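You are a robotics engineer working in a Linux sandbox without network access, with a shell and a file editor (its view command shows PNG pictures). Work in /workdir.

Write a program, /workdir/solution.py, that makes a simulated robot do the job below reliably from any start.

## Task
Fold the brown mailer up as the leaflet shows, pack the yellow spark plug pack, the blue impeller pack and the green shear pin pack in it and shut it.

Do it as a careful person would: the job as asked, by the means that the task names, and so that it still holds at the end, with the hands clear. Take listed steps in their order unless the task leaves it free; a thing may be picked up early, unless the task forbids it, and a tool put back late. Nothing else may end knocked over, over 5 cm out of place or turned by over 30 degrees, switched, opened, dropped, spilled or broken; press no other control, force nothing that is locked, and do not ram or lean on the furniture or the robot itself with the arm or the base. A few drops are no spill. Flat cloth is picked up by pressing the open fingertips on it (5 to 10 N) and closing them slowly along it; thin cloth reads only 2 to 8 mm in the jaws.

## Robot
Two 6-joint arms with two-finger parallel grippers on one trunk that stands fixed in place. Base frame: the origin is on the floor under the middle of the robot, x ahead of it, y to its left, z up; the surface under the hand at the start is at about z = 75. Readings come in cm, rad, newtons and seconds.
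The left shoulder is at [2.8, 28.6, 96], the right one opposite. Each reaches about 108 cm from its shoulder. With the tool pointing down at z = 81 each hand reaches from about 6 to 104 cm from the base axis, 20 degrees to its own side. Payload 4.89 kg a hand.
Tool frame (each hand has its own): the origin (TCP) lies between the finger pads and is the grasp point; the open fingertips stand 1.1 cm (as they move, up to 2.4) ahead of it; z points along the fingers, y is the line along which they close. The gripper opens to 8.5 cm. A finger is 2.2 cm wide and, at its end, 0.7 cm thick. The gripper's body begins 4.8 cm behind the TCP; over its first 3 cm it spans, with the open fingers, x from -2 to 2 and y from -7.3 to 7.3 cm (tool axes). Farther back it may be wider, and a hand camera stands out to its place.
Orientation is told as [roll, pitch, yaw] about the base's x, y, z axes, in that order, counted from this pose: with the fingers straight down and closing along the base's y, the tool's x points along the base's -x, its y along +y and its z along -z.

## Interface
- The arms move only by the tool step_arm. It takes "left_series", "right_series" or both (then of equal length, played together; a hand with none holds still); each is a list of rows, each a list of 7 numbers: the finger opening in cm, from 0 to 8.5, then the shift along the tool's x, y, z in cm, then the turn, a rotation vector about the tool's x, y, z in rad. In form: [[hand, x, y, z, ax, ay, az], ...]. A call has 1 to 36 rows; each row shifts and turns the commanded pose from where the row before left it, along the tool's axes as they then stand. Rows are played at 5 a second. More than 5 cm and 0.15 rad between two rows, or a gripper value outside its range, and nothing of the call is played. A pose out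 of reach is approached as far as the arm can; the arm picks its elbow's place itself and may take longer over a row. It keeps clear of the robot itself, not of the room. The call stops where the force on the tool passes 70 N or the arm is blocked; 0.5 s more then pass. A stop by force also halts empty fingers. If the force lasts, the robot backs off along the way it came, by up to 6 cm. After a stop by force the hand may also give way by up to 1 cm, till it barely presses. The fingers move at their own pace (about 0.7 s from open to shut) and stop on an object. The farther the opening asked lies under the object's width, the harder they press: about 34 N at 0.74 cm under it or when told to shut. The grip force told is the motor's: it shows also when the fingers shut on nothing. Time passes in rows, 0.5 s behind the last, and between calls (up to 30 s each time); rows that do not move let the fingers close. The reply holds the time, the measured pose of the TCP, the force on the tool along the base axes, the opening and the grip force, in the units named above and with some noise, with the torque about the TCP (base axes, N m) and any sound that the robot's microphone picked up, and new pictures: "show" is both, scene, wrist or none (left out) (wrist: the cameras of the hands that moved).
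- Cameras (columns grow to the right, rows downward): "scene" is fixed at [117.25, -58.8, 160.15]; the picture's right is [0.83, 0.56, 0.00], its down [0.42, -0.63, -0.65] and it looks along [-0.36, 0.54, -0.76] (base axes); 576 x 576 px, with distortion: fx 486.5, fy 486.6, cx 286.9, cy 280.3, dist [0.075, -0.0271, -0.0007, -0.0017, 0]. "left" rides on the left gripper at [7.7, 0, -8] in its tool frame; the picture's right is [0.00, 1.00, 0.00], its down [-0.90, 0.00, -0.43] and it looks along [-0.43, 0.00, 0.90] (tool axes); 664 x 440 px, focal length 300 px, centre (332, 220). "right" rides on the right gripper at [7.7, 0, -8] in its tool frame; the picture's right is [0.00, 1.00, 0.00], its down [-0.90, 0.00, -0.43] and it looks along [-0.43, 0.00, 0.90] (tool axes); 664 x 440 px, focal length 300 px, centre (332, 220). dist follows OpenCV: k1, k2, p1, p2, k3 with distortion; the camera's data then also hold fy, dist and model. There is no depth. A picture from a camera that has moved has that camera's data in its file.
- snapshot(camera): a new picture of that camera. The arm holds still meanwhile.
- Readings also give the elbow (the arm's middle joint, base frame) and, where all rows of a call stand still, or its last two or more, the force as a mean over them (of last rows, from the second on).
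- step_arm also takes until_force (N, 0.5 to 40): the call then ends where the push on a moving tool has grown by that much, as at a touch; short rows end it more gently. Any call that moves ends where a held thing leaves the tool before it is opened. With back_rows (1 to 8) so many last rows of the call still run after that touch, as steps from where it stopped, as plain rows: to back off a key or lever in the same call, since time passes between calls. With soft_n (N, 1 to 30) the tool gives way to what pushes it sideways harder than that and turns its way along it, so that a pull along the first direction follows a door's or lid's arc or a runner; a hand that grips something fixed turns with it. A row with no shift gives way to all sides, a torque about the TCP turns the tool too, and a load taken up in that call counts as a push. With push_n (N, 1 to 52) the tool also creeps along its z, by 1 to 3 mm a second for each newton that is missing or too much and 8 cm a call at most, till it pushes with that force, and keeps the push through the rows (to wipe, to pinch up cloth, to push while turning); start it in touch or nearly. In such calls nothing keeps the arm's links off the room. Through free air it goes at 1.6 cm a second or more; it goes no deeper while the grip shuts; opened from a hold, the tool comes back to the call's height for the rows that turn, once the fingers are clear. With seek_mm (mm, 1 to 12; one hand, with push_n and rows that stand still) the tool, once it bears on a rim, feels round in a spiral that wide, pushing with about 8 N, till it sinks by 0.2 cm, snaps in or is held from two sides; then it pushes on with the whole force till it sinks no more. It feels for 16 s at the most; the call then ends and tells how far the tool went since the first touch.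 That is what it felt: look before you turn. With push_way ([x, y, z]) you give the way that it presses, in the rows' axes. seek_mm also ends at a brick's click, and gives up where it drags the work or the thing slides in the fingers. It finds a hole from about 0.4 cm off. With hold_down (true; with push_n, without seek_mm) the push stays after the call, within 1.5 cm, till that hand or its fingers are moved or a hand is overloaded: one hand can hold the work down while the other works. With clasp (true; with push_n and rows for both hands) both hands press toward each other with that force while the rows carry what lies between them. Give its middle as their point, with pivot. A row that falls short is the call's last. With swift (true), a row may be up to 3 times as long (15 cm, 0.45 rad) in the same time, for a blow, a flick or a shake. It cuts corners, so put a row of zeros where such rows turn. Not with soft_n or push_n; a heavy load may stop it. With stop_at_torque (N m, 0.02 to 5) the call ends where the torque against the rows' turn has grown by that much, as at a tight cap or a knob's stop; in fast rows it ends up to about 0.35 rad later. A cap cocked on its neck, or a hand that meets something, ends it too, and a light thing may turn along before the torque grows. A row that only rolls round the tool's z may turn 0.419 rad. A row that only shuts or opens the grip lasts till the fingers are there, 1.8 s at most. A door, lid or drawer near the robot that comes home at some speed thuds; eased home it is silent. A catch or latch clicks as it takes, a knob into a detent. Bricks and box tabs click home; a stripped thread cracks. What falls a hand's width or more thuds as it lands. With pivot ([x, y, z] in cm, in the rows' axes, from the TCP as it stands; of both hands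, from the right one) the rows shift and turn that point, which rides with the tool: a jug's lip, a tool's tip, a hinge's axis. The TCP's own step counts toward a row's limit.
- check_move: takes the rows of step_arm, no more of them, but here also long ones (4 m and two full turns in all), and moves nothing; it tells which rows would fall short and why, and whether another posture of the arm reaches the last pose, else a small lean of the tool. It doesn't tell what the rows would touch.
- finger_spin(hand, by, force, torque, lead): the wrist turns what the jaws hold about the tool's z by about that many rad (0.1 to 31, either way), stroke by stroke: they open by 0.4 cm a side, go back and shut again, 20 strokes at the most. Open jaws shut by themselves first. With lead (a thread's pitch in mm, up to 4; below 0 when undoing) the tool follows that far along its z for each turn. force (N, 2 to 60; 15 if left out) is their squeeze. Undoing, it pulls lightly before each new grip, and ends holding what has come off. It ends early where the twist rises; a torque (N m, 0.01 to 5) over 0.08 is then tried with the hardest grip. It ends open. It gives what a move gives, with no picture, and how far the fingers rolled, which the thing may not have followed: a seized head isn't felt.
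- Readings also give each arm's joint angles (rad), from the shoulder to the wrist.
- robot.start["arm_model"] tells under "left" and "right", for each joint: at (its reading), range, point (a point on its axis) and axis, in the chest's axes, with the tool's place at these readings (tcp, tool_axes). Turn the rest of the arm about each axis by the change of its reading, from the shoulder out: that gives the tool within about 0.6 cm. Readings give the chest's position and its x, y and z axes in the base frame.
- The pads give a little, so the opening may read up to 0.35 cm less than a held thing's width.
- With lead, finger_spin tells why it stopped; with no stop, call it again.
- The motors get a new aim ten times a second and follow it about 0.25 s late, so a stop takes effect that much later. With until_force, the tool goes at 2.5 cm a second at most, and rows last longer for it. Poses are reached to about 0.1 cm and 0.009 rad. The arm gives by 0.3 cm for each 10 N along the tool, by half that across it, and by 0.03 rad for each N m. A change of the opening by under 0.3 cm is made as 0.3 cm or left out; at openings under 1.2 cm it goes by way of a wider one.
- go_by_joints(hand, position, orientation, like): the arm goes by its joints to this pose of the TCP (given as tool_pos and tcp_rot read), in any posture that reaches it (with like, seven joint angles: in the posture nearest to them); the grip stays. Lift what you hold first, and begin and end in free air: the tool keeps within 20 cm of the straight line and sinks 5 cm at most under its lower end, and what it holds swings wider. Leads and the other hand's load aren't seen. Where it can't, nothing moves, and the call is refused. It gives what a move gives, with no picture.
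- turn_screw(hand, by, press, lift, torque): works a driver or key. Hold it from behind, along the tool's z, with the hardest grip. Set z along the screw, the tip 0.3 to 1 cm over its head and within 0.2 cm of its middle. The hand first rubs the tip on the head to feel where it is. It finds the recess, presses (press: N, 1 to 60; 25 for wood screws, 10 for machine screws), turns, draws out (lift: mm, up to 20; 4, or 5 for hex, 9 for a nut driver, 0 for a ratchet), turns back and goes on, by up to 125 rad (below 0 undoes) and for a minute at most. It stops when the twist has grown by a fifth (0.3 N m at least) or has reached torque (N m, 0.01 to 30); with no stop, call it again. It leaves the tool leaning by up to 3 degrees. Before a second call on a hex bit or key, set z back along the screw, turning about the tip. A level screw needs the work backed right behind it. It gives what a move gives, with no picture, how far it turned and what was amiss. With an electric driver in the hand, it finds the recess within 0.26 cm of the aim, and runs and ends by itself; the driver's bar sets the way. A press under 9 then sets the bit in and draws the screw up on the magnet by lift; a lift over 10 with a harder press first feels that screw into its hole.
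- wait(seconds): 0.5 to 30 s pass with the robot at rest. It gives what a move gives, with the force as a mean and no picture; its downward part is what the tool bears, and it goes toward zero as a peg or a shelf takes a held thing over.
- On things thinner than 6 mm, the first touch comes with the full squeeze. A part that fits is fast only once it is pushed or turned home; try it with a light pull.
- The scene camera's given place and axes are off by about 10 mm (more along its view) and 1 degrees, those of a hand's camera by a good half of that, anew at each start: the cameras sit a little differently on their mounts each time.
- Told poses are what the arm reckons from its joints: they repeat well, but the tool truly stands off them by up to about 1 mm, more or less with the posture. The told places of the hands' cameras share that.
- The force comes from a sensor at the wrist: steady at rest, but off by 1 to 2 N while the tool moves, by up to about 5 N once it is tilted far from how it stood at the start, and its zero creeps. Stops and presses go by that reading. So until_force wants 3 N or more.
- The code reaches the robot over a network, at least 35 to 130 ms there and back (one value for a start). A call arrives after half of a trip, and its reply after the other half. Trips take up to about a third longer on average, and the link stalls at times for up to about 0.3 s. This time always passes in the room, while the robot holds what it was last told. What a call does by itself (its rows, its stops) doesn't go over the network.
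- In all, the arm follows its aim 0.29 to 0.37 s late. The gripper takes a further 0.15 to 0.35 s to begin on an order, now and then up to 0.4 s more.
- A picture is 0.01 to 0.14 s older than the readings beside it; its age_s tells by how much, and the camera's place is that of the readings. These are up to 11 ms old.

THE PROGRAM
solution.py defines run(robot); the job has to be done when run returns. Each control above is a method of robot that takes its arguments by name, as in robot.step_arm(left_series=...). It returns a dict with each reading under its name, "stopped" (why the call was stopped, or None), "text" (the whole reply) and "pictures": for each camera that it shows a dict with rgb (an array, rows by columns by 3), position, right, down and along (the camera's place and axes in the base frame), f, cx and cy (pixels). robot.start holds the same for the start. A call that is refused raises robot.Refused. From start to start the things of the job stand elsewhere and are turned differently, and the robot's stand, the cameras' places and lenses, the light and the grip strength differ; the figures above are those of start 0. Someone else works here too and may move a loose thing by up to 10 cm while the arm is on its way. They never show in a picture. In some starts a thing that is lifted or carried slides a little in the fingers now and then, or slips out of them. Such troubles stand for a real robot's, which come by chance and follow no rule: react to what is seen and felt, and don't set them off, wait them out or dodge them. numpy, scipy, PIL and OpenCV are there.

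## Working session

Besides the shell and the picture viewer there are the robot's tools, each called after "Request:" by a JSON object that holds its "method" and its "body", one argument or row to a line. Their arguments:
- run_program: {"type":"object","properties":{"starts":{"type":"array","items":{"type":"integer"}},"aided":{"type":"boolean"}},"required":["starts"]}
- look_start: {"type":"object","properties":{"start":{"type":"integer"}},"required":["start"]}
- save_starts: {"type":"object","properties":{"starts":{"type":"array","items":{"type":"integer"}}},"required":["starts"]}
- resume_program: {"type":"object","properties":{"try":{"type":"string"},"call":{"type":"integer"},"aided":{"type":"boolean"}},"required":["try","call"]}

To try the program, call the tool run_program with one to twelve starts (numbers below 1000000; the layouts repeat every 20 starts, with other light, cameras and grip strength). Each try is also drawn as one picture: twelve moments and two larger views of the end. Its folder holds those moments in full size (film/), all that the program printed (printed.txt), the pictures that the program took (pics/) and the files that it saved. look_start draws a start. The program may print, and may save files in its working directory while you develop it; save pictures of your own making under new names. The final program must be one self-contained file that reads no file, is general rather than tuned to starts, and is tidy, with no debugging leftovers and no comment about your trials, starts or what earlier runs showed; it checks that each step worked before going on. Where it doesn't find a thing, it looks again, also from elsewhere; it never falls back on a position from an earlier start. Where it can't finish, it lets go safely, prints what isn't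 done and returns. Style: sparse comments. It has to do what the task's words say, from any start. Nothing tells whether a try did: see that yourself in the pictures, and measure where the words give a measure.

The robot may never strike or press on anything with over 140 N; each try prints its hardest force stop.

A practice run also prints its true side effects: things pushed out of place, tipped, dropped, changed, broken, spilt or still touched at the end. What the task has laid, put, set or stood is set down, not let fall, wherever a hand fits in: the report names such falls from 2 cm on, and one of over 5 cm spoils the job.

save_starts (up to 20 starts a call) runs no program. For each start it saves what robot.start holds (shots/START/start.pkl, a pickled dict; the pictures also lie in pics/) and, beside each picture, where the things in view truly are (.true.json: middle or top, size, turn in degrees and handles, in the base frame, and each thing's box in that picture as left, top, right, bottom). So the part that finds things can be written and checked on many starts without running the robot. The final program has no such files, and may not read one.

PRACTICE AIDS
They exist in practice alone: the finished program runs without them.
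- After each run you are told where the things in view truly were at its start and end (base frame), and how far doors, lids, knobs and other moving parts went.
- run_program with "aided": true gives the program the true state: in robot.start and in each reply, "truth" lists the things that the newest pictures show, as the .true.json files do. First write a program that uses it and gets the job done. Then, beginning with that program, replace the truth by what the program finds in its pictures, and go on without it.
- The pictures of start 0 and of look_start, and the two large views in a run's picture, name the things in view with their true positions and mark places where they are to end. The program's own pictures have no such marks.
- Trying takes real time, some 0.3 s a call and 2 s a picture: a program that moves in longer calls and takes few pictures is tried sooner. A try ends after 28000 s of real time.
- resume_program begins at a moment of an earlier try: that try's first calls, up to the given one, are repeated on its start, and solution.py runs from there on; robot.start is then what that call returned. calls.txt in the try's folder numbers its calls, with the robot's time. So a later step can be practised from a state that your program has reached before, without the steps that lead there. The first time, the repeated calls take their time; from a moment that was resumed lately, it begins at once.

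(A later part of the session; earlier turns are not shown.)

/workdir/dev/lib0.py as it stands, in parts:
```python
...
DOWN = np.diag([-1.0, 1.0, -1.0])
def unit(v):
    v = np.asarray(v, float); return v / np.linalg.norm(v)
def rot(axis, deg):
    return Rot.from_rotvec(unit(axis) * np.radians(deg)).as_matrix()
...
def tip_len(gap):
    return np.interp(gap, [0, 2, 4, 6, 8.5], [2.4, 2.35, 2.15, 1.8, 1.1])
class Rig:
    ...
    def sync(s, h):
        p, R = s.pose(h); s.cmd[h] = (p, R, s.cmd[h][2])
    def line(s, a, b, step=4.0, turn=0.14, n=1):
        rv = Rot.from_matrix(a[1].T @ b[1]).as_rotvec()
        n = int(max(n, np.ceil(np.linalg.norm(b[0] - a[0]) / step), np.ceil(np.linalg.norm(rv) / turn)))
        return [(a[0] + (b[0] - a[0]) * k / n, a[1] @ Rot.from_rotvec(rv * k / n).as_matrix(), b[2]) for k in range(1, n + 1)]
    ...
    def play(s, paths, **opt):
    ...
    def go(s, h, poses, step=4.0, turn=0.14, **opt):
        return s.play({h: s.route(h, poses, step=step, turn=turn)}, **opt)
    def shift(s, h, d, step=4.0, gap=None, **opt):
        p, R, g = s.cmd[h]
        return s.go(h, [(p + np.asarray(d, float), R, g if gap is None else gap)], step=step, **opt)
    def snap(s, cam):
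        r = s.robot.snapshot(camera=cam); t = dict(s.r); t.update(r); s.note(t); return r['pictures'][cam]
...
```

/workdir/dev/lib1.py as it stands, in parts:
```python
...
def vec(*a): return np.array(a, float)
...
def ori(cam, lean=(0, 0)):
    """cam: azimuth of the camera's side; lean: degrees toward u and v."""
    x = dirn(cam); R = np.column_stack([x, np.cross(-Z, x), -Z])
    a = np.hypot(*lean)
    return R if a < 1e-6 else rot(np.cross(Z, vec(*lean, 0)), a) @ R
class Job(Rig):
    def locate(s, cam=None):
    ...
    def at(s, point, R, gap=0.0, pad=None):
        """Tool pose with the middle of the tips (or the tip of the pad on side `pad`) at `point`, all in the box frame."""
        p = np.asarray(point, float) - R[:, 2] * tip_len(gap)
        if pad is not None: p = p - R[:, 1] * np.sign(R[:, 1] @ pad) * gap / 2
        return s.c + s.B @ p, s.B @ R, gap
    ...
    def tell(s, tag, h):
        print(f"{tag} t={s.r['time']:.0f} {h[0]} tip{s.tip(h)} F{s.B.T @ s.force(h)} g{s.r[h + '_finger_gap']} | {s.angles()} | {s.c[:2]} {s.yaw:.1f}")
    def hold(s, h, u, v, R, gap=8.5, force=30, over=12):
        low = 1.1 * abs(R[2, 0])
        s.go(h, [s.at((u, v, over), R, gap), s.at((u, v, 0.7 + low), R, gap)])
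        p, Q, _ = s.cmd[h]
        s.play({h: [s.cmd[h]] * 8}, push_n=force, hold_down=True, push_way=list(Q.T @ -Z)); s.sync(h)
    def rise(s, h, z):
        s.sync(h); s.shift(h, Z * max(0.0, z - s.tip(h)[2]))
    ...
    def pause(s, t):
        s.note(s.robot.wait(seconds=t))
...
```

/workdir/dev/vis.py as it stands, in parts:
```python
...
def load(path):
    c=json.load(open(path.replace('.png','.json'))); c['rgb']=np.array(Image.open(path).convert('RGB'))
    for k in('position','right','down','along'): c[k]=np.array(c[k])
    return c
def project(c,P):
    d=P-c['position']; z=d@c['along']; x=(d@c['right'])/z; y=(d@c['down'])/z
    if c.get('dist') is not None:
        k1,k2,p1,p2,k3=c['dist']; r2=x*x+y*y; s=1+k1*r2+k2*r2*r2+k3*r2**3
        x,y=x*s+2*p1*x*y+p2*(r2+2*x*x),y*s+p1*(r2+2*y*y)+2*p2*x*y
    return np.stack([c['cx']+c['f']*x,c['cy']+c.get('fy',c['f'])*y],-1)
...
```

View /workdir/runs/012_start3/film.png

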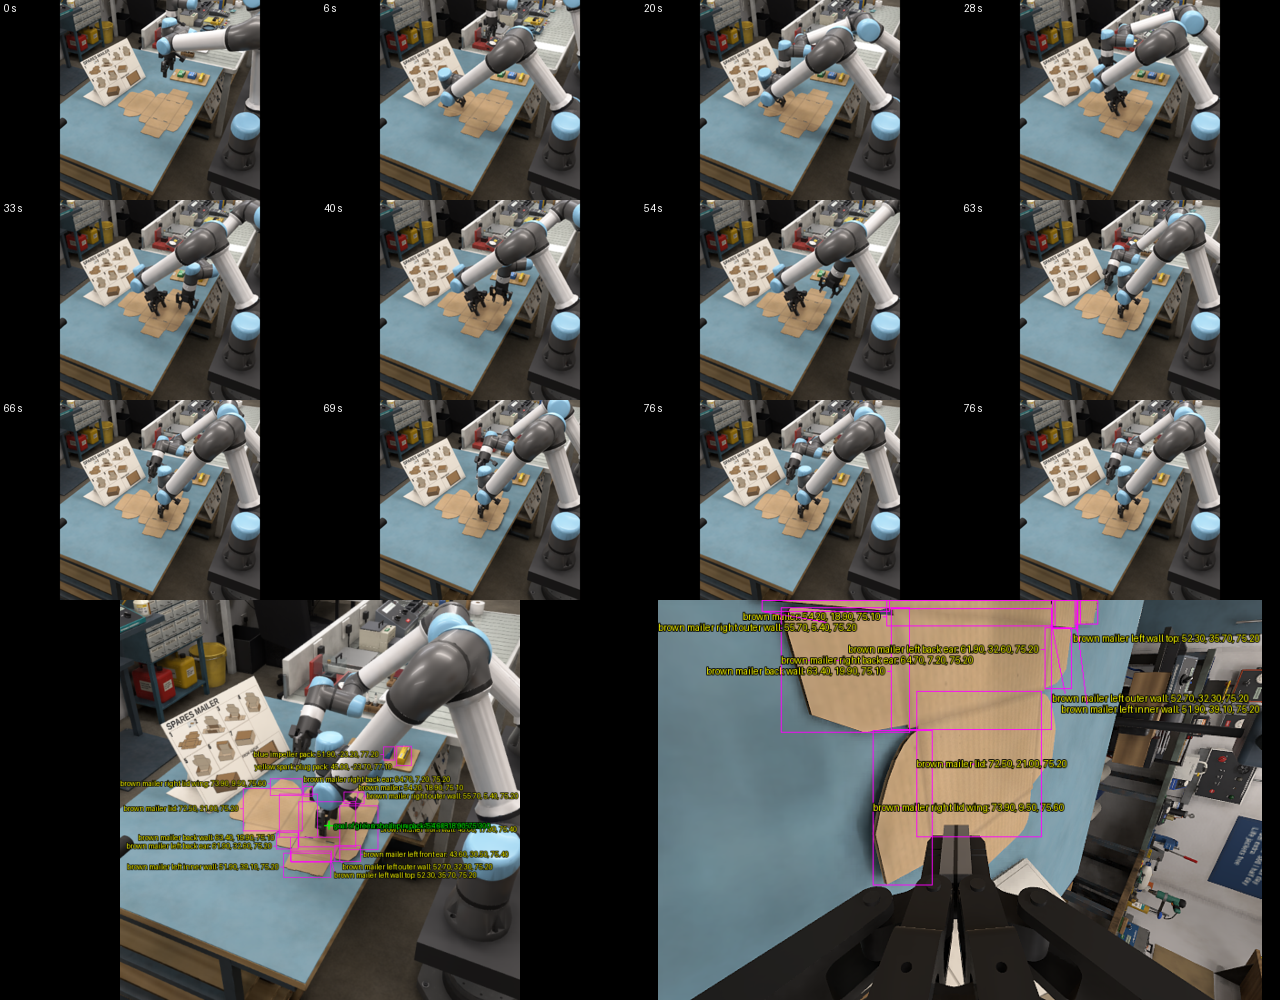

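```bash
cd /workdir
cat > dev/e9.py <<'E'
import time
def run(robot):
    t0 = time.time()
    g = Job(robot); g.locate(); print('start', g.c, g.yaw)
    g.go('right', [(vec(55, min(g.c[1] - 32, -15), 100), DOWN, 8.5)])
    R = ori(-90)
    g.go('left', [g.at((0, 2, 8), R, 8.5), g.at((0, 2, 0.8), R, 8.5)])
    g.play({'left': [g.cmd['left']] * 4}, push_n=5); g.sync('left'); g.tell('pressed', 'left')
    p, Q, _ = g.cmd['left']
    g.go('left', [(p + vec(0, 5, 0), Q, 8.5)], step=1.0, push_n=5, show='wrist'); g.sync('left'); g.tell('dragged', 'left'); g.locate(); print(g.c, g.yaw, time.time() - t0)
    p, Q, _ = g.cmd['left']
    g.go('left', [(p, rot(Z, -90 - g.yaw) @ Q, 8.5)], turn=0.08, push_n=5, show='wrist'); g.sync('left'); g.tell('turned', 'left'); print(g.r['left_wrist_torque']); g.locate(); print(g.c, g.yaw, time.time() - t0)
    g.rise('left', 4)
    g.hold('left', -2, 2.5, ori(-90, (-15, 25)), gap=0, over=4)
    for tilt, top, N, gap in ((4, 28, 12, 8.5), (20, 50, 9, 8.5)):
        R = ori(0, (0, -tilt)); out = -V; edge = vec(3.5, -12.42, 0); low = 0.8 * np.sin(np.radians(tilt))
        g.go('right', [g.at(edge + out * 0.9 + Z * (8 if tilt < 10 else 2.5), R, gap, out), g.at(edge + out * 0.9 + Z * (0.5 + low), R, gap, out)])
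        g.shift('right', -Z * 1, step=0.1, until_force=4); g.tell('table', 'right')
        g.shift('right', g.B @ -out * 0.8 + Z * 0.01, step=0.27)
        p, Q, _ = g.cmd['right']
        path = [g.cmd['right']] * 2 + [(p + g.B @ (-out * (1 - np.cos(t)) + Z * np.sin(t)) * 6.3, Q, gap) for t in np.radians(np.linspace(0, top, 7 if tilt < 10 else 11)[1:])]
        g.play({'right': path}, push_n=N, push_way=list(Q.T @ g.B @ -out), show='wrist'); g.sync('right')
        g.tell('cracked', 'right')
        g.shift('right', g.B @ -V * (1.5 if tilt < 10 else 4), show='wrist'); g.locate(); g.tell('off', 'right')
    print(time.time() - t0)
E
cat dev/lib0.py dev/lib1.py dev/e9.py > solution.py
```

```text
(no output)
```

Request:
{"method": "run_program", "body": {
  "starts": [2,4,13],
  "aided": true
}}

```text
start 2: the program ran to its end; ended at 37 s after 18 calls; force stops 0; side effects: spares is still touched; picture: runs/013_start2/film.png
truly, at the start (base frame, cm): brown mailer middle [46.3, 17.7, 75.1], turned -74.0 degrees; yellow spark plug pack middle [59.5, -17.5, 77.1], turned -91.0 degrees; brown mailer inside top [46.6, 17.8, 75.3], turned -74.0 degrees; blue impeller pack middle [52.5, -17.4, 77.2], turned -91.0 degrees; green shear pin pack middle [44.5, -17.2, 76.9], turned -91.0 degrees; brown mailer lid middle [64.0, 22.9, 75.1], turned to -0.0 degrees (shut 90.0, open 0.0); brown mailer tuck flap middle [72.4, 25.4, 75.1], turned to -0.0 degrees (shut 90.0, open 0.0); spares board middle [51.0, -17.3, 75.4], turned -91.0 degrees; mailer leaflet middle [91.1, 19.5, 88.3], turned -93.0 degrees; brown mailer right lid wing middle [67.3, 11.9, 75.1], turned to 0.0 degrees (shut 90.0, open 0.0); brown mailer left lid wing middle [60.8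, 34.0, 75.1], turned to 0.0 degrees (shut 90.0, open 0.0); brown mailer back wall middle [55.2, 20.3, 75.1], turned to -0.0 degrees (shut 90.0, open 0.0); used spark plug middle [62.4, -49.5, 79.4], turned 180.0 degrees; used spark plug middle [66.0, -49.5, 79.4], turned 180.0 degrees; brown mailer right back ear middle [58.6, 8.1, 75.1], turned to 0.0 degrees (shut 90.0, open 0.0); brown mailer left back ear middle [51.5, 32.5, 75.1], turned to 0.0 degrees (shut 90.0, open 0.0)
truly, at the end (base frame, cm): brown mailer middle [46.8, 19.5, 75.1], turned -74.0 degrees; yellow spark plug pack middle [59.5, -17.5, 77.1], turned -91.0 degrees; brown mailer inside top [47.1, 19.6, 75.3], turned -74.0 degrees; brown mailer back wall middle [55.7, 22.2, 75.2], turned to 0.1 degrees (shut 90.0, open 0.0); brown mailer front wall middle [38.0, 17.0, 76.3], turned to 20.7 degrees (shut 90.0, open 0.0); brown mailer right front ear middle [41.7, 4.8, 76.2], turned to 0.0 degrees (shut 90.0, open 0.0); brown mailer left outer wall middle [42.9, 32.5, 75.2], turned to 0.1 degrees (shut 90.0, open 0.0); brown mailer left back ear middle [52.0, 34.3, 75.2], turned to 0.0 degrees (shut 90.0, open 0.0); brown mailer left wall top middle [42.0, 35.8, 75.2], turned to 0.0 degrees (shut 90.0, open 0.0); brown mailer lid middle [64.4, 24.7, 75.2], turned to -0.0 degrees (shut 90.0, open 0.0); brown mailer left front ear middle [34.5, 29.2, 76.2], turned to 0.0 degrees (shut 90.0, open 0.0); brown mailer right outer wall middle [50.6, 6.6, 75.2], turned to 0.0 degrees (shut 90.0, open 0.0); brown mailer right back ear middle [59.1, 9.9, 75.2], turned to 0.0 degrees (shut 90.0, open 0.0); brown mailer left lid wing middle [61.3, 35.8, 75.2], turned to 0.0 degrees (shut 90.0, open 0.0);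 brown mailer left inner wall middle [41.0, 39.1, 75.2], turned to -0.0 degrees (shut 90.0, open 0.0); brown mailer right lid wing middle [67.8, 13.7, 75.2], turned to 0.0 degrees (shut 90.0, open 0.0)
truly, parts that move: brown mailer lid turns from 90 (shut) to 0 (open) degrees: -0 at the start, -0 to -0 on the way, -0 at the end; brown mailer tuck flap turns from 90 (shut) to 0 (open) degrees: -0 at the start, -0 to -0 on the way, -0 at the end; brown mailer right lid wing turns from 90 (shut) to 0 (open) degrees: 0 at the start, 0 to 0 on the way, 0 at the end; brown mailer left lid wing turns from 90 (shut) to 0 (open) degrees: 0 at the start, 0 to 0.1 on the way, 0 at the end; brown mailer back wall turns from 90 (shut) to 0 (open) degrees: -0 at the start, -0 to 0.3 on the way, 0.1 at the end; brown mailer right back ear turns from 90 (shut) to 0 (open) degrees: 0 at the start, 0 to 0 on the way, 0 at the end; brown mailer left back ear turns from 90 (shut) to 0 (open) degrees: 0 at the start, 0 to 0 on the way, 0 at the end; brown mailer right inner wall turns from 90 (shut) to 0 (open) degrees: 0 at the start, 0 to 0 on the way, 0 at the end
start [46.3  17.69 75.  ] -73.73979529168804
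pressed t=6 l tip[-0.    1.96  0.27] F[-0.55  0.26  2.9 ] g8.53 |  | [46.3  17.69] -73.7
dragged t=8 l tip[-4.78  3.36  0.27] F[ 1.81 -0.94  4.5 ] g8.53 |  | [46.3  17.69] -73.7
[46.5  19.46 75.  ] -74.29136217098426 14.496521711349487
turned t=9 l tip[-3.24  2.7   0.23] F[0.4 0.3 5.8] g8.56 |  | [46.5  19.46] -74.3
[-0.03, 0.02, 0.17]
[46.5  19.46 75.  ] -74.29136217098426 18.43210768699646
table t=22 r tip[ 3.48 -9.17  0.27] F[-0.08 -0.29  0.5 ] g8.53 |  | [46.5  19.46] -74.3
cracked t=26 r tip[ 3.46 -6.93  3.24] F[ 0.12  0.07 -0.5 ] g8.53 | frontwall=3 | [46.5  19.46] -74.3
off t=26 r tip[ 3.42 -8.7   3.26] F[-0.59  0.48 -0.7 ] g8.53 | frontwall=3 | [46.7  19.52] -73.7
table t=32 r tip[ 3.56 -9.28  1.58] F[-0.86  0.98  1.3 ] g8.53 | frontwall=3 | [46.7  19.52] -73.7
cracked t=36 r tip[ 3.52 -6.13  6.28] F[-1.01 -0.96 -5.  ] g8.53 | frontwall=50 | [46.7  19.52] -73.7
off t=37 r tip[  3.51 -10.19   6.39] F[-1.91  0.24 -0.6 ] g8.53 | frontwall=21 | [46.78 19.52] -73.7
85.59580421447754

start 4: the program ran to its end; ended at 36 s after 18 calls; force stops 0; side effects: spares is still touched; picture: runs/013_start4/film.png
truly, at the start (base frame, cm): brown mailer middle [47.2, 10.4, 75.1], turned -117.0 degrees; yellow spark plug pack middle [59.1, -21.8, 77.1], turned -90.0 degrees; brown mailer inside top [47.6, 10.2, 75.3], turned -117.0 degrees; blue impeller pack middle [52.1, -21.8, 77.2], turned -90.0 degrees; green shear pin pack middle [44.1, -21.7, 76.9], turned -90.0 degrees; brown mailer left back ear middle [61.1, 17.7, 75.1], turned to 0.0 degrees (shut 90.0, open 0.0); brown mailer left outer wall middle [53.3, 22.5, 75.1], turned to 0.0 degrees (shut 90.0, open 0.0); brown mailer left lid wing middle [69.0, 12.4, 75.1], turned to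 0.0 degrees (shut 90.0, open 0.0); brown mailer left wall top middle [54.9, 25.6, 75.1], turned to 0.0 degrees (shut 90.0, open 0.0); brown mailer left inner wall middle [56.4, 28.7, 75.1], turned to 0.0 degrees (shut 90.0, open 0.0); brown mailer back wall middle [55.5, 6.2, 75.1], turned to -0.0 degrees (shut 90.0, open 0.0); used spark plug middle [62.4, -54.5, 79.4], turned 180.0 degrees; used spark plug middle [66.0, -54.5, 79.4], turned 180.0 degrees; spares board middle [50.6, -21.7, 75.4], turned -90.0 degrees; brown mailer lid middle [63.7, 2.1, 75.1], turned to -0.0 degrees (shut 90.0, open 0.0); spark plug block middle [62.4, -54.5, 76.5], turned 180.0 degrees
truly, at the end (base frame, cm): brown mailer middle [47.3, 12.5, 75.1], turned -117.0 degrees; yellow spark plug pack middle [59.1, -21.8, 77.1], turned -90.0 degrees; brown mailer inside top [47.7, 12.4, 75.3], turned -117.0 degrees; blue impeller pack middle [52.1, -21.8, 77.2], turned -90.0 degrees; green shear pin pack middle [44.1, -21.7, 76.9], turned -90.0 degrees; brown mailer back wall middle [55.7, 8.4, 75.1], turned to 0.0 degrees (shut 90.0, open 0.0); brown mailer front wall middle [39.0, 16.7, 75.1], turned to -0.0 degrees (shut 90.0, open 0.0); brown mailer left outer wall middle [53.4, 24.6, 75.1], turned to 0.0 degrees (shut 90.0, open 0.0); brown mailer right front ear middle [33.5, 5.2, 75.2], turned to 0.0 degrees (shut 90.0, open 0.0); brown mailer left back ear middle [61.2, 19.8, 75.2], turned to 0.0 degrees (shut 90.0, open 0.0); brown mailer left wall top middle [54.9, 27.7, 75.2], turned to 0.0 degrees (shut 90.0, open 0.0); brown mailer lid middle [63.9, 4.3, 75.2], turned to -0.0 degrees (shut 90.0, open 0.0); brown mailer right outer wall middle [41.3, 0.5, 75.2], turned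 to 0.1 degrees (shut 90.0, open 0.0); brown mailer left front ear middle [44.8, 28.0, 75.2], turned to 0.0 degrees (shut 90.0, open 0.0); brown mailer right back ear middle [49.9, -3.0, 75.2], turned to 0.0 degrees (shut 90.0, open 0.0); brown mailer left lid wing middle [69.1, 14.6, 75.2], turned to 0.0 degrees (shut 90.0, open 0.0)
truly, parts that move: brown mailer left back ear turns from 90 (shut) to 0 (open) degrees: 0 at the start, 0 to 0 on the way, 0 at the end; brown mailer left outer wall turns from 90 (shut) to 0 (open) degrees: 0 at the start, 0 to 0 on the way, 0 at the end; brown mailer left lid wing turns from 90 (shut) to 0 (open) degrees: 0 at the start, 0 to 0 on the way, 0 at the end; brown mailer left wall top turns from 90 (shut) to 0 (open) degrees: 0 at the start, 0 to 0 on the way, 0 at the end; brown mailer left inner wall turns from 90 (shut) to 0 (open) degrees: 0 at the start, 0 to 0 on the way, 0 at the end; brown mailer back wall turns from 90 (shut) to 0 (open) degrees: -0 at the start, -0 to -0 on the way, 0 at the end; brown mailer lid turns from 90 (shut) to 0 (open) degrees: -0 at the start, -0 to -0 on the way, -0 at the end; brown mailer right lid wing turns from 90 (shut) to 0 (open) degrees: 0 at the start, 0 to 0 on the way, 0 at the end
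start [47.22 10.45 75.  ] -116.82198120158151
pressed t=6 l tip[-0.03  1.94  0.27] F[ 0.41 -1.7   5.9 ] g8.52 |  | [47.22 10.45] -116.8
dragged t=7 l tip[-4.4  -0.25  0.26] F[1.65 0.28 6.6 ] g8.57 |  | [47.22 10.45] -116.8
[47.12 12.66 75.  ] -117.3323594921677 14.936131477355957
turned t=9 l tip[-2.61  0.8   0.28] F[-0.04 -0.13  5.  ] g8.57 |  | [47.12 12.66] -117.3
[-0.01, 0.0, -0.15]
[47.06 12.7  75.  ] -117.3323594921677 19.27428960800171
table t=21 r tip[ 3.57 -9.2   0.28] F[-0.41  0.35  1.4 ] g8.52 |  | [47.06 12.7 ] -117.3
cracked t=25 r tip[ 3.56 -6.78  3.21] F[ 0.17  0.76 -0.2 ] g8.52 |  | [47.06 12.7 ] -117.3
off t=26 r tip[ 3.52 -8.59  3.23] F[0.31 0.49 0.1 ] g8.52 |  | [47.32 12.56] -116.8
table t=30 r tip[ 3.52 -9.29  1.59] F[0.31 0.05 2.  ] g8.52 |  | [47.32 12.56] -116.8
cracked t=34 r tip[ 3.48 -4.78  6.41] F[ 1.43 -0.4   0.  ] g8.52 |  | [47.32 12.56] -116.8
off t=36 r tip[ 3.52 -8.85  6.4 ] F[ 0.85 -0.13 -0.3 ] g8.52 |  | [47.32 12.54] -116.8
81.27604842185974

start 13: the program ran to its end; ended at 35 s after 18 calls; force stops 0; side effects: spares is still touched; picture: runs/013_start13/film.png
truly, at the start (base frame, cm): brown mailer middle [52.8, 14.6, 75.1], turned -63.0 degrees; yellow spark plug pack middle [71.2, -16.8, 77.1], turned -89.0 degrees; brown mailer inside top [53.2, 14.8, 75.3], turned -63.0 degrees; blue impeller pack middle [64.2, -16.9, 77.2], turned -89.0 degrees; green shear pin pack middle [56.2, -17.1, 76.9], turned -89.0 degrees; spares board middle [62.7, -16.9, 75.4], turned -89.0 degrees; brown mailer right inner wall middle [62.2, -3.5, 75.1], turned to 0.0 degrees (shut 90.0, open 0.0); brown mailer lid middle [69.2, 23.1, 75.1], turned to -0.0 degrees (shut 90.0, open 0.0); used spark plug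 middle [72.4, -49.5, 79.4], turned 180.0 degrees; brown mailer back wall middle [61.1, 18.9, 75.1], turned to -0.0 degrees (shut 90.0, open 0.0); brown mailer left lid wing middle [64.0, 33.4, 75.1], turned to 0.0 degrees (shut 90.0, open 0.0); used spark plug middle [76.0, -49.5, 79.4], turned 180.0 degrees; brown mailer right wall top middle [60.7, -0.4, 75.1], turned to 0.0 degrees (shut 90.0, open 0.0); brown mailer left back ear middle [55.1, 30.2, 75.1], turned to 0.0 degrees (shut 90.0, open 0.0); spark plug block middle [72.4, -49.5, 76.5], turned 180.0 degrees; brown mailer tuck flap middle [77.0, 27.2, 75.1], turned to -0.0 degrees (shut 90.0, open 0.0)
truly, at the end (base frame, cm): brown mailer middle [53.3, 15.7, 75.1], turned -63.0 degrees; yellow spark plug pack middle [71.2, -16.8, 77.1], turned -89.0 degrees; brown mailer inside top [53.7, 15.9, 75.3], turned -63.0 degrees; blue impeller pack middle [64.2, -16.9, 77.2], turned -89.0 degrees; green shear pin pack middle [56.2, -17.1, 76.9], turned -89.0 degrees; brown mailer back wall middle [61.6, 20.0, 75.1], turned to 0.0 degrees (shut 90.0, open 0.0); brown mailer front wall middle [45.1, 11.5, 75.2], turned to 1.5 degrees (shut 90.0, open 0.0); brown mailer left outer wall middle [47.1, 27.7, 75.2], turned to 0.0 degrees (shut 90.0, open 0.0); brown mailer right front ear middle [51.0, 0.2, 75.2], turned to 0.0 degrees (shut 90.0, open 0.0); brown mailer left back ear middle [55.6, 31.3, 75.2], turned to 0.0 degrees (shut 90.0, open 0.0); brown mailer left wall top middle [45.5, 30.8, 75.2], turned to -0.0 degrees (shut 90.0, open 0.0); brown mailer lid middle [69.7, 24.2, 75.2], turned to -0.0 degrees (shut 90.0, open 0.0); brown mailer right outer wall middle [59.5, 3.8, 75.2], turned to 0.1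 degrees (shut 90.0, open 0.0); brown mailer left front ear middle [39.3, 22.8, 75.2], turned to 0.0 degrees (shut 90.0, open 0.0); brown mailer right back ear middle [67.3, 8.7, 75.2], turned to 0.0 degrees (shut 90.0, open 0.0); brown mailer left lid wing middle [64.4, 34.5, 75.2], turned to 0.0 degrees (shut 90.0, open 0.0)
truly, parts that move: brown mailer right inner wall turns from 90 (shut) to 0 (open) degrees: 0 at the start, 0 to 0 on the way, 0 at the end; brown mailer lid turns from 90 (shut) to 0 (open) degrees: -0 at the start, -0 to -0 on the way, -0 at the end; brown mailer back wall turns from 90 (shut) to 0 (open) degrees: -0 at the start, -0 to -0 on the way, 0 at the end; brown mailer left lid wing turns from 90 (shut) to 0 (open) degrees: 0 at the start, 0 to 0 on the way, 0 at the end; brown mailer right wall top turns from 90 (shut) to 0 (open) degrees: 0 at the start, 0 to 0 on the way, -0 at the end; brown mailer left back ear turns from 90 (shut) to 0 (open) degrees: 0 at the start, 0 to 0 on the way, 0 at the end; brown mailer tuck flap turns from 90 (shut) to 0 (open) degrees: -0 at the start, -0 to -0 on the way, -0 at the end; brown mailer right front ear turns from 90 (shut) to 0 (open) degrees: -0 at the start, -0 to -0 on the way, 0 at the end
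start [52.82 14.64 75.  ] -62.667640507832324
pressed t=6 l tip[-0.01  2.01  0.49] F[-0.39  0.99  1.  ] g8.53 |  | [52.82 14.64] -62.7
dragged t=7 l tip[-4.44  4.26  0.23] F[ 2.21 -1.6   5.5 ] g8.61 |  | [52.82 14.64] -62.7
[53.   15.64 75.  ] -63.1780187984185 13.742952585220337
turned t=9 l tip[-3.71  3.64  0.26] F[ 0.22 -0.    4.9 ] g8.53 |  | [53.   15.64] -63.2
[0.12, -0.02, 0.1]
[53.02 15.66 75.  ] -63.1780187984185 18.468138694763184
table t=21 r tip[ 3.48 -9.14  0.29] F[-0.36  0.18  1.  ] g8.53 |  | [53.02 15.66] -63.2
cracked t=24 r tip[ 3.49 -6.96  3.25] F[ 0.22 -0.    0.3 ] g8.53 | frontwall=1 | [53.02 15.66] -63.2
off t=25 r tip[ 3.37 -8.74  3.22] F[-0.36  0.18  0.1 ] g8.53 | frontwall=1 | [53.24 15.74] -62.7
table t=30 r tip[ 3.48 -9.35  1.58] F[-0.66  0.46  1.3 ] g8.53 | frontwall=1 | [53.24 15.74] -62.7
cracked t=34 r tip[ 3.51 -5.04  6.43] F[-1.07  0.55  0.5 ] g8.53 | frontwall=2 | [53.24 15.74] -62.7
off t=35 r tip[ 3.5  -9.1   6.43] F[-0.62  0.1   0.1 ] g8.53 | frontwall=2 | [53.3  15.74] -62.7
86.82144570350647
```

```bash
cd /workdir
cat > dev/top.py <<'E'
import sys; sys.path.insert(0,'dev')
from vis import *
ims=[]
for s in range(20):
    c=load(f'shots/{s}/pics/000_scene.png')
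    x,y=np.meshgrid(np.arange(130,10,-.5),np.arange(100,-90,-.5),indexing='ij')
    P=np.stack([x,y,np.full_like(x,75)],-1)
    q=project(c,P).astype(np.float32)
    im=cv2.remap(c['rgb'],q[...,0],q[...,1],cv2.INTER_LINEAR)
    for X in (30,40,100): cv2.line(im,(0,int((130-X)*2)),(380,int((130-X)*2)),(255,0,0),1)
    for Y in (-50,0,50): cv2.line(im,(int((100-Y)*2),0),(int((100-Y)*2),240),(255,255,0),1)
    cv2.putText(im,str(s),(4,16),0,.6,(0,255,0),2); ims.append(im)
Image.fromarray(np.vstack([np.hstack(ims[i:i+4]) for i in range(0,20,4)])).save('v/top.png')
E
python3 dev/top.py
```

```text
(no output)
```

View /workdir/v/top.png

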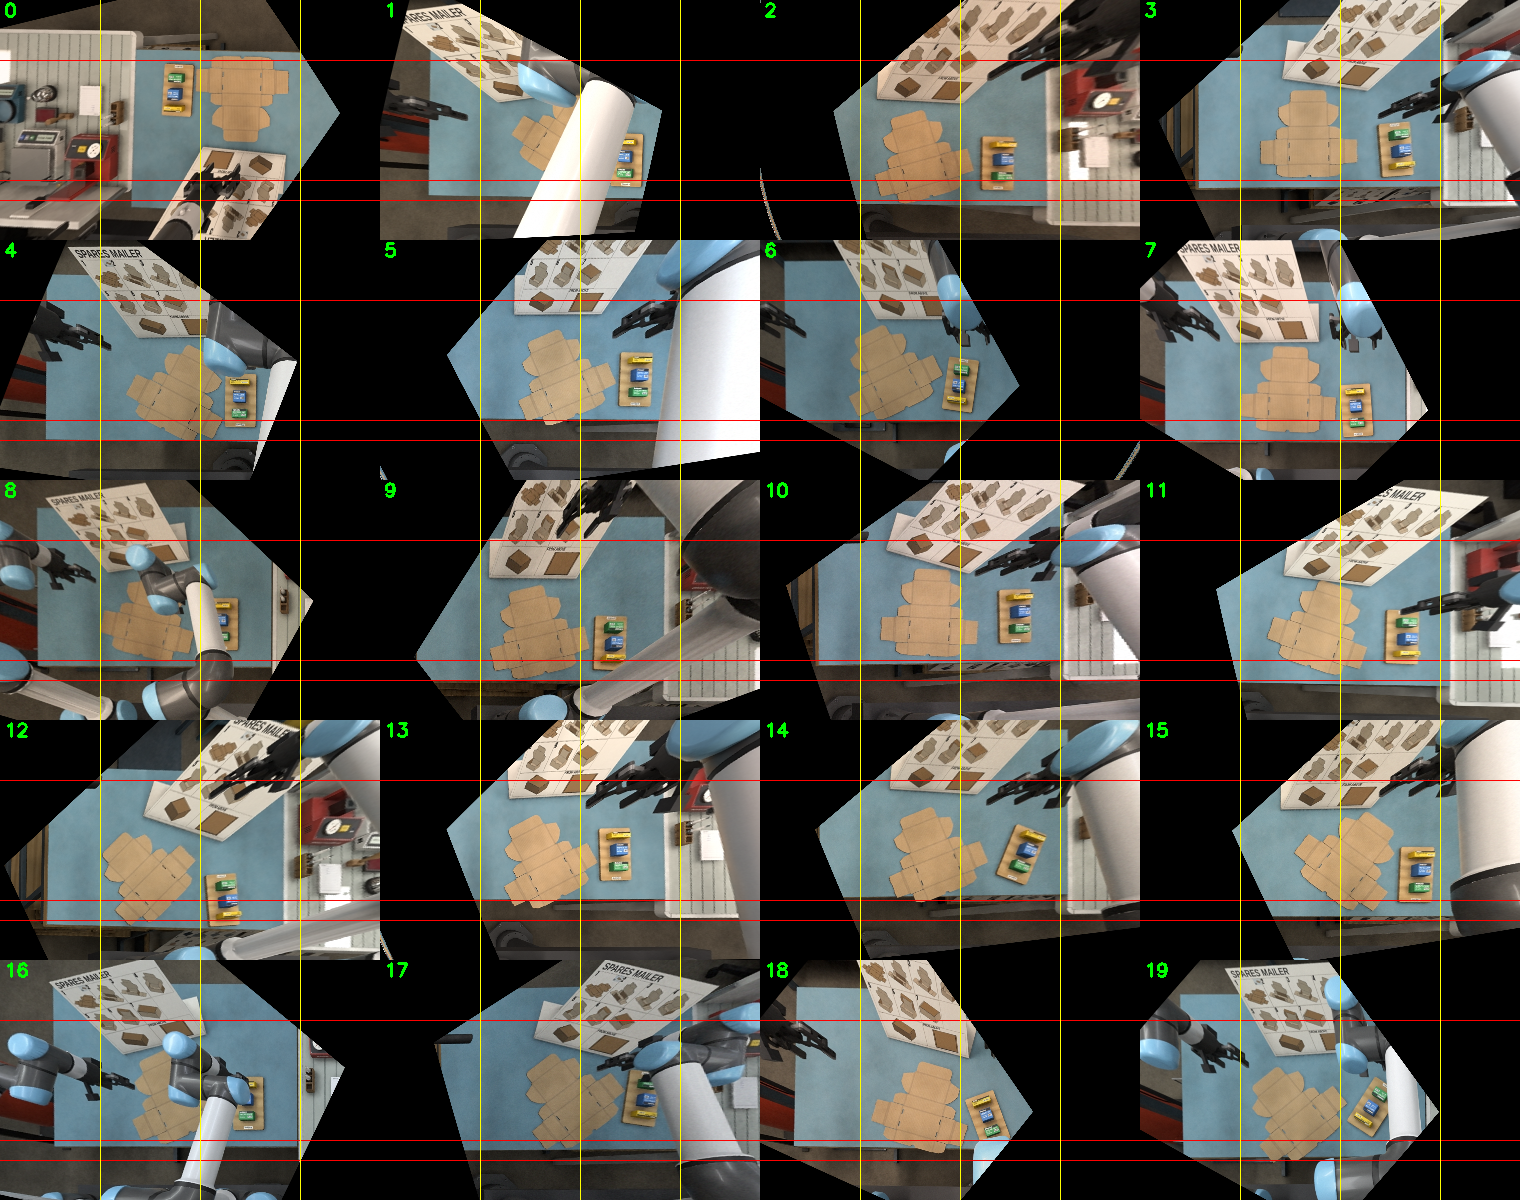

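```bash
cd /workdir
cat > dev/e10.py <<'E'
def lift(g, h, point, out, origin, axis, tops, N, cam, rate=3.0):
    R = ori(cam); point = np.asarray(point, float); out = unit(out)
    half = abs(R[:, 0] @ out) * 1.1 + abs(R[:, 1] @ out) * 0.8
    g.go(h, [g.at(point + out * (half + 0.6) + Z * 6, R, 0), g.at(point + out * (half + 0.6) + Z * 0.4, R, 0)])
    g.shift(h, -Z * 0.8, step=0.1, until_force=4); g.tell('table', h)
    g.shift(h, g.B @ -out * 0.5 + Z * 0.03, step=0.25)
    p, Q, _ = g.cmd[h]; way = list(Q.T @ g.B @ -out)
    g.play({h: [g.cmd[h]] * 4}, push_n=N, push_way=way); g.sync(h); g.tell('pushed', h)
    a = 0
    for b in tops:
        p = g.cmd[h][0]; arm = point - origin
        path = [(p + g.B @ (rot(axis, t) @ arm - rot(axis, a) @ arm), Q, 0) for t in np.linspace(a, b, int((b - a) / rate) + 1)[1:]]
        g.play({h: path}, push_n=N, push_way=way, show='wrist' if b == tops[-1] else 'none'); g.sync(h); g.tell(f'at{b}', h); a = b
    g.shift(h, g.B @ out * 4, show='wrist'); g.locate(); g.tell('off', h)
def run(robot):
    g = Job(robot); g.locate(); print('start', g.c, g.yaw)
    g.hold('left', -1, 1, ori(-90, (-30, 0)), gap=0, force=40)
    lift(g, 'right', (11.8, 23.05, 0), vec(0.34, 0.94, 0), vec(0, 6.15, 0), U, (12, 24, 39), 10, -20)
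    g.rise('right', 18)
    g.go('right', [g.at((19, -10, 12), ori(0), 0)])
    lift(g, 'right', (21, -5.72, 0), -V, vec(10.33, 0, 0), -V, (12, 24, 39), 6, 0)
    g.rise('right', 14)
    g.rise('left', 3)
    g.hold('left', 1, 2, ori(-180, (-25, 20)), gap=0, force=45, over=3)
    lift(g, 'right', (4, -12.42, 0), -V, vec(0, -6.15, 0), -U, (12, 24, 39), 22, 0)
E
cat dev/lib0.py dev/lib1.py dev/e10.py > solution.py
```

```text
(no output)
```

Request:
{"method": "run_program", "body": {
  "starts": [3],
  "aided": true
}}

```text
start 3: the program ran to its end; ended at 54 s after 32 calls; force stops 0; side effects: spares is still touched; picture: runs/014_start3/film.png
truly, at the start (base frame, cm): brown mailer middle [52.9, 18.7, 75.1], turned -90.0 degrees; yellow spark plug pack middle [45.0, -23.7, 77.1], turned 94.0 degrees; brown mailer inside top [53.3, 18.7, 75.3], turned -90.0 degrees; blue impeller pack middle [51.9, -23.2, 77.2], turned 94.0 degrees; green shear pin pack middle [59.9, -22.6, 76.9], turned 94.0 degrees; brown mailer back wall middle [62.2, 18.7, 75.1], turned to -0.0 degrees (shut 90.0, open 0.0); brown mailer right outer wall middle [53.0, 5.2, 75.1], turned to 0.0 degrees (shut 90.0, open 0.0); brown mailer front wall middle [43.6, 18.6, 75.1], turned to 0.0 degrees (shut 90.0, open 0.0); brown mailer right back ear middle [62.2, 6.0, 75.1], turned to 0.0 degrees (shut 90.0, open 0.0); brown mailer right wall top middle [53.0, 1.7, 75.1], turned to 0.0 degrees (shut 90.0, open 0.0); brown mailer right front ear middle [43.8, 5.9, 75.1], turned to -0.0 degrees (shut 90.0, open 0.0); brown mailer left outer wall middle [52.8, 32.2, 75.1], turned to 0.0 degrees (shut 90.0, open 0.0); brown mailer right inner wall middle [53.1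, -1.7, 75.1], turned to 0.0 degrees (shut 90.0, open 0.0); brown mailer lid middle [71.4, 18.8, 75.1], turned to 0.0 degrees (shut 90.0, open 0.0); brown mailer left back ear middle [62.0, 31.5, 75.1], turned to 0.0 degrees (shut 90.0, open 0.0); spares board middle [53.4, -23.1, 75.4], turned 94.0 degrees
truly, at the end (base frame, cm): brown mailer middle [53.6, 18.8, 75.1], turned -88.0 degrees; yellow spark plug pack middle [45.0, -23.7, 77.1], turned 94.0 degrees; brown mailer inside top [54.0, 18.8, 75.3], turned -88.0 degrees; blue impeller pack middle [51.9, -23.2, 77.2], turned 94.0 degrees; green shear pin pack middle [59.9, -22.6, 76.9], turned 94.0 degrees; brown mailer back wall middle [62.9, 19.1, 75.2], turned to 0.2 degrees (shut 90.0, open 0.0); brown mailer front wall middle [44.4, 18.5, 76.0], turned to 15.5 degrees (shut 90.0, open 0.0); brown mailer right front ear middle [45.0, 5.7, 76.0], turned to 0.2 degrees (shut 90.0, open 0.0); brown mailer right outer wall middle [54.1, 5.3, 75.6], turned to 8.0 degrees (shut 90.0, open 0.0); brown mailer left outer wall middle [53.1, 32.3, 75.2], turned to 0.4 degrees (shut 90.0, open 0.0); brown mailer right back ear middle [63.2, 6.4, 75.2], turned to 0.2 degrees (shut 90.0, open 0.0); brown mailer left back ear middle [62.3, 31.8, 75.2], turned to 0.2 degrees (shut 90.0, open 0.0); brown mailer lid middle [72.0, 19.4, 75.2], turned to -0.2 degrees (shut 90.0, open 0.0); brown mailer right wall top middle [54.2, 1.9, 76.1], turned to 0.0 degrees (shut 90.0, open 0.0); brown mailer left front ear middle [44.1, 31.2, 76.0], turned to 0.0 degrees (shut 90.0, open 0.0); brown mailer left wall top middle [53.0, 35.7, 75.2], turned to -0.0 degrees (shut 90.0, open 0.0)
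truly, parts that move: brown mailer back wall turns from 90 (shut) to 0 (open) degrees: -0 at the start, -0 to 7.5 on the way, 0.2 at the end; brown mailer right outer wall turns from 90 (shut) to 0 (open) degrees: 0 at the start, 0 to 32.5 on the way, 8 at the end; brown mailer front wall turns from 90 (shut) to 0 (open) degrees: 0 at the start, 0 to 41.3 on the way, 15.5 at the end; brown mailer right back ear turns from 90 (shut) to 0 (open) degrees: 0 at the start, 0 to 0.2 on the way, 0.2 at the end; brown mailer right wall top turns from 90 (shut) to 0 (open) degrees: 0 at the start, 0 to 5.9 on the way, 0 at the end; brown mailer right front ear turns from 90 (shut) to 0 (open) degrees: -0 at the start, -0 to 0.2 on the way, 0.2 at the end; brown mailer left outer wall turns from 90 (shut) to 0 (open) degrees: 0 at the start, 0 to 0.4 on the way, 0.4 at the end; brown mailer right inner wall turns from 90 (shut) to 0 (open) degrees: 0 at the start, 0 to 4.6 on the way, 0.4 at the end
start [52.92 18.66 75.  ] -89.42706130231653
table t=10 r tip[12.22 24.39 -0.  ] F[ 0.8  -0.21  1.4 ] g0.0 |  | [52.92 18.66] -89.4
pushed t=13 r tip[11.93 23.4   0.04] F[2.59 8.77 0.2 ] g0.0 |  | [52.92 18.66] -89.4
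at12 t=14 r tip[11.88 22.94  3.59] F[ 2.66  6.27 -0.1 ] g0.0 | backwall=8 lid=7 Rlidwing=5 | [52.92 18.66] -89.4
at24 t=16 r tip[11.87 21.81  6.88] F[ 0.3 -0.3 -0.3] g0.0 | backwall=1 lid=-1 Rlidwing=0 | [52.92 18.66] -89.4
at39 t=18 r tip[11.35 18.09 10.61] F[-0.2  0.4 -0.2] g0.0 | backwall=1 lid=-1 Rlidwing=0 | [52.92 18.66] -89.4
off t=18 r tip[12.69 21.78 10.64] F[ 0.3 -0.2 -0.2] g0.0 | backwall=1 lid=-1 Rlidwing=0 | [52.96 18.66] -89.4
table t=26 r tip[21.05 -7.08 -0.02] F[ 0.99 -0.81  4.8 ] g0.0 | backwall=1 | [52.96 18.66] -89.4
pushed t=29 r tip[21.02 -6.3   0.03] F[-0.24 -4.   -0.1 ] g0.0 | backwall=1 | [52.96 18.66] -89.4
at12 t=30 r tip[20.89 -6.21  2.17] F[ 0.17 -3.1  -1.7 ] g0.0 | backwall=0 Rinnerwall=1 Routerwall=11 Rwalltop=2 | [52.96 18.66] -89.4
at24 t=32 r tip[20.2  -6.08  4.3 ] F[-0.24 -3.7  -1.8 ] g0.0 | backwall=0 Rinnerwall=4 Routerwall=20 Rwalltop=5 | [52.96 18.66] -89.4
at39 t=33 r tip[18.78 -5.98  6.67] F[ 3.05 -5.13  0.  ] g0.0 | backwall=0 Rinnerwall=5 Routerwall=32 Rwalltop=6 | [52.96 18.66] -89.4
off t=34 r tip[ 18.7  -10.11   6.72] F[ 0.01  0.7  -0.1 ] g0.0 | backwall=0 Routerwall=8 | [53.06 18.68] -88.9
table t=46 r tip[  3.89 -13.85   0.02] F[0.5  0.19 0.3 ] g0.0 | lid=-1 Routerwall=8 | [53.06 18.68] -88.9
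pushed t=48 r tip[  3.98 -12.54  -0.03] F[  0.97 -16.52   3.6 ] g0.0 | Routerwall=8 | [53.06 18.68] -88.9
at12 t=50 r tip[  4.05 -12.17   1.1 ] F[  4.34 -17.89  -0.1 ] g0.0 | frontwall=10 Routerwall=8 | [53.06 18.68] -88.9
at24 t=51 r tip[  4.05 -11.69   2.48] F[  3.35 -17.37   2.2 ] g0.0 | frontwall=24 Routerwall=8 | [53.06 18.68] -88.9
at39 t=53 r tip[  4.04 -10.7    4.09] F[  3.95 -12.38   5.4 ] g0.0 | frontwall=41 Routerwall=8 | [53.06 18.68] -88.9
off t=54 r tip[  3.86 -14.71   3.89] F[0.01 0.4  0.2 ] g0.0 | frontwall=16 Routerwall=8 | [53.56 18.78] -88.3
```

```bash
cd /workdir
cat > dev/lib2.py <<'E'
def hinged(origin, out, up, r, deg):
    """Point at r along a panel that has turned by deg from `out` toward `up`, and the normal of its outer face."""
    t = np.radians(deg)
    return np.asarray(origin, float) + r * (out * np.cos(t) + up * np.sin(t)), out * np.sin(t) - up * np.cos(t)
def reach_of(R, n):
    return 1.1 * abs(R[:, 0] @ n) + 0.8 * abs(R[:, 1] @ n)
HAND = {1: 'right', -1: 'left'}
class Fold(Job):
    def look(s, h, tag=''):
        s.snap(h); s.locate(); s.tell('look ' + tag, h)
        s.log = getattr(s, 'log', []); s.log.append((tag, h, s.r['time'], s.seen, s.r['pictures'][h])); pickle.dump(s.log, open('log.pkl', 'wb'))
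    def touching(s, R, point, n):
        return s.at(point + n * (0.15 + reach_of(R, n)), R)
    def arc(s, R, origin, out, up, r, a, b, step=8):
        poses = []
        for t in np.linspace(a, b, int(np.ceil(abs(b - a) / step)) + 1):
            p, Q, g = s.touching(R, *hinged(origin, out, up, r, t))
            p[2] = max(p[2], s.c[2] + 0.1 + reach_of(R, Z) - R[2, 2] * tip_len(0))
            poses.append((p, Q, g))
        return poses
    def press(s, h, u, v, R, force=35, gap=0, over=12):
        low = 0.3 + reach_of(R, Z)
        s.go(h, [s.at((u, v, over), R, gap), s.at((u, v, low + 0.8), R, gap), s.at((u, v, low - 0.1), R, gap)])
        s.play({h: [s.cmd[h]] * 6}, push_n=force, hold_down=True, push_way=list(s.cmd[h][1].T @ -Z)); s.sync(h); s.tell('hold', h)
    def prise(s, h, point, out, origin, axis, top, force, cam, over=8):
        R = ori(cam); point = np.asarray(point, float); start = point + out * (reach_of(R, out) + 0.7)
        s.go(h, [s.at(start + Z * over, R), s.at(start + Z * 0.6, R), s.at(start + Z * 0.04, R), s.at(start + Z * 0.04 - out * 0.4, R), s.at(start + Z * 0.04 - out * 0.7, R)])
        way = list(s.cmd[h][1].T @ s.B @ -out)
        s.play({h: [s.cmd[h]] * 5}, push_n=force, push_way=way); s.sync(h); s.tell('pushed', h)
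        p, Q, _ = s.cmd[h]; arm = point - origin
        s.play({h: [(p + s.B @ (rot(axis, t) @ arm - arm), Q, 0) for t in np.arange(3, top + 1, 3)]}, push_n=force, push_way=way); s.sync(h); s.tell('lifted', h)
    def shove(s, centre, yaw):
        sv = -1 if s.yaw > yaw else 1; R = ori(-90)
        def spot(side, play, z): return s.at((side * (16.6 + play), side * sv * (7.25 + play), z), R)
        def both(*stages, step=4.0, **opt):
            paths = {'left': [], 'right': []}; last = dict(s.cmd)
            for st in stages:
                n = max(len(s.line(last[h], st[h], step=step)) for h in paths)
                for h in paths: paths[h] += s.line(last[h], st[h], step=step, n=n)
                last = st
            return s.play(paths, **opt)
        pair = lambda play, z: {HAND[k]: spot(k, play, z) for k in (1, -1)}
        both(pair(1.0, 10), pair(1.0, 0.7))
        both(pair(1.0, -0.5), step=0.15, until_force=4); s.tell('table', 'left'); s.tell('table', 'right')
        stages = [pair(1.0, 0.05), pair(0.1, 0.05)]
        c0, y0 = s.c.copy(), s.yaw
        for a, b in [(k / 3, 0) for k in (1, 2, 3)] + [(1, k / 6) for k in range(1, 7)]:
            s.c = c0 + (np.r_[centre, c0[2]] - c0) * a; s.yaw = y0 + (yaw - y0) * b; s.B = rot(Z, s.yaw); stages.append(pair(0.1, 0.05))
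        stages += [pair(0.8, 0.3)]
        both(*stages, step=1.2); s.tell('moved', 'left'); s.tell('moved', 'right')
        both(pair(0.8, 22))
    def front_wall(s):
        s.press('left', -1, 1.5, ori(-90, (-30, 0)), force=45)
        s.prise('right', (4, -12.42, 0), -V, vec(0, -6.15, 0), -U, 45, 22, 0)
        R = ori(0, (0, -35))
        s.go('right', [s.at((4, -15, 5.5), ori(0)), s.at((4, -19, 12), R)]); s.look('right', 'front prised')
        H = (4.5, -6.15, 0.15)
        s.go('right', [s.at((4.5, -14.5, 1.1), R)] + s.arc(R, H, -V, Z, 5, 8, 147), step=2); s.tell('bent', 'right')
        s.pause(8); s.tell('held', 'right')
        s.go('right', s.arc(R, H, -V, Z, 5, 147, 75, 12) + [s.at((4, -19, 16), R)]); s.look('right', 'front up')
    def back_wall(s):
        s.go('right', [s.at((18, -8, 14), ori(-90), 0), s.at((18, 20, 12), ori(-90), 0)])
        s.prise('right', (8.8, 26.2, 0), U, vec(0, 6.15, 0), U, 39, 7, -90)
        R = ori(-90, (45, 0)); H = (12.3, 6.15, 0.15)
        s.shift('right', s.B @ U * 4)
        s.go('right', [s.at((24, 17, 16), R)]); s.look('right', 'back prised')
        s.go('right', [s.at((18, 19.8, 0.9), R), s.at((12.3, 19.8, 0.9), R)] + s.arc(R, H, V, Z, 13.6, 8, 84, 6), step=2.5); s.tell('raised', 'right')
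        s.sync('left'); p, Q, _ = s.cmd['left']
        s.go('left', [(p - Q[:, 2] * 13, Q, 0), s.at((-20, 0, 12), ori(-180, (-25, 0)), 8.5)])
        s.hold('left', -19.5, 0, ori(-180, (-25, 0)), force=25, over=4)
        s.go('right', s.arc(R, H, V, Z, 13.6, 84, 150, 6), step=2.5); s.tell('bent', 'right')
        s.pause(8); s.tell('held', 'right')
        s.go('right', s.arc(R, H, V, Z, 13.6, 150, 78, 9) + [s.at((20, 9, 14), R), s.at((26, -2, 20), R)]); s.look('right', 'back up')
    def ear(s, side, sv, top=147):
        h = HAND[side]; R = rot(Z, -12 * side) @ ori(-90, (45 * side, 0)) if sv > 0 else ori(-90, (45 * side, 0))
        H = (10 * side, 6.15 * sv, 3.0); out, up = U * side, -V * sv
        s.go(h, [s.at((side * 20, sv * 8.2, 8), R), s.at((side * 14.3, sv * 8.2, 3), R)] + s.arc(R, H, out, up, 4.3, 0, top, 10), step=3); s.tell('bent', h)
        s.pause(8); s.tell('held', h)
        s.go(h, s.arc(R, H, out, up, 4.3, top, 70, 15) + [s.at((side * 18, 0, 9), R)])
    def ears(s, side):
        h = HAND[side]
        s.ear(side, 1); s.ear(side, -1)
        s.go(h, [s.at((side * 22, -2, 18), ori(-90, (45 * side, 0)))]); s.look(h, 'ears')
E
cat > dev/e11.py <<'E'
def run(robot):
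    g = Fold(robot); g.locate(); print('start', g.c, g.yaw)
    g.shove((g.c[0], -17.3 + 7.5 + 29), -90); g.look('right', 'moved')
    g.go('right', [g.at((14, -14, 14), ori(0), 0)])
    g.front_wall(); g.back_wall(); g.ears(1)
E
cat dev/lib0.py dev/lib1.py dev/lib2.py dev/e11.py > solution.py
```

```text
(no output)
```

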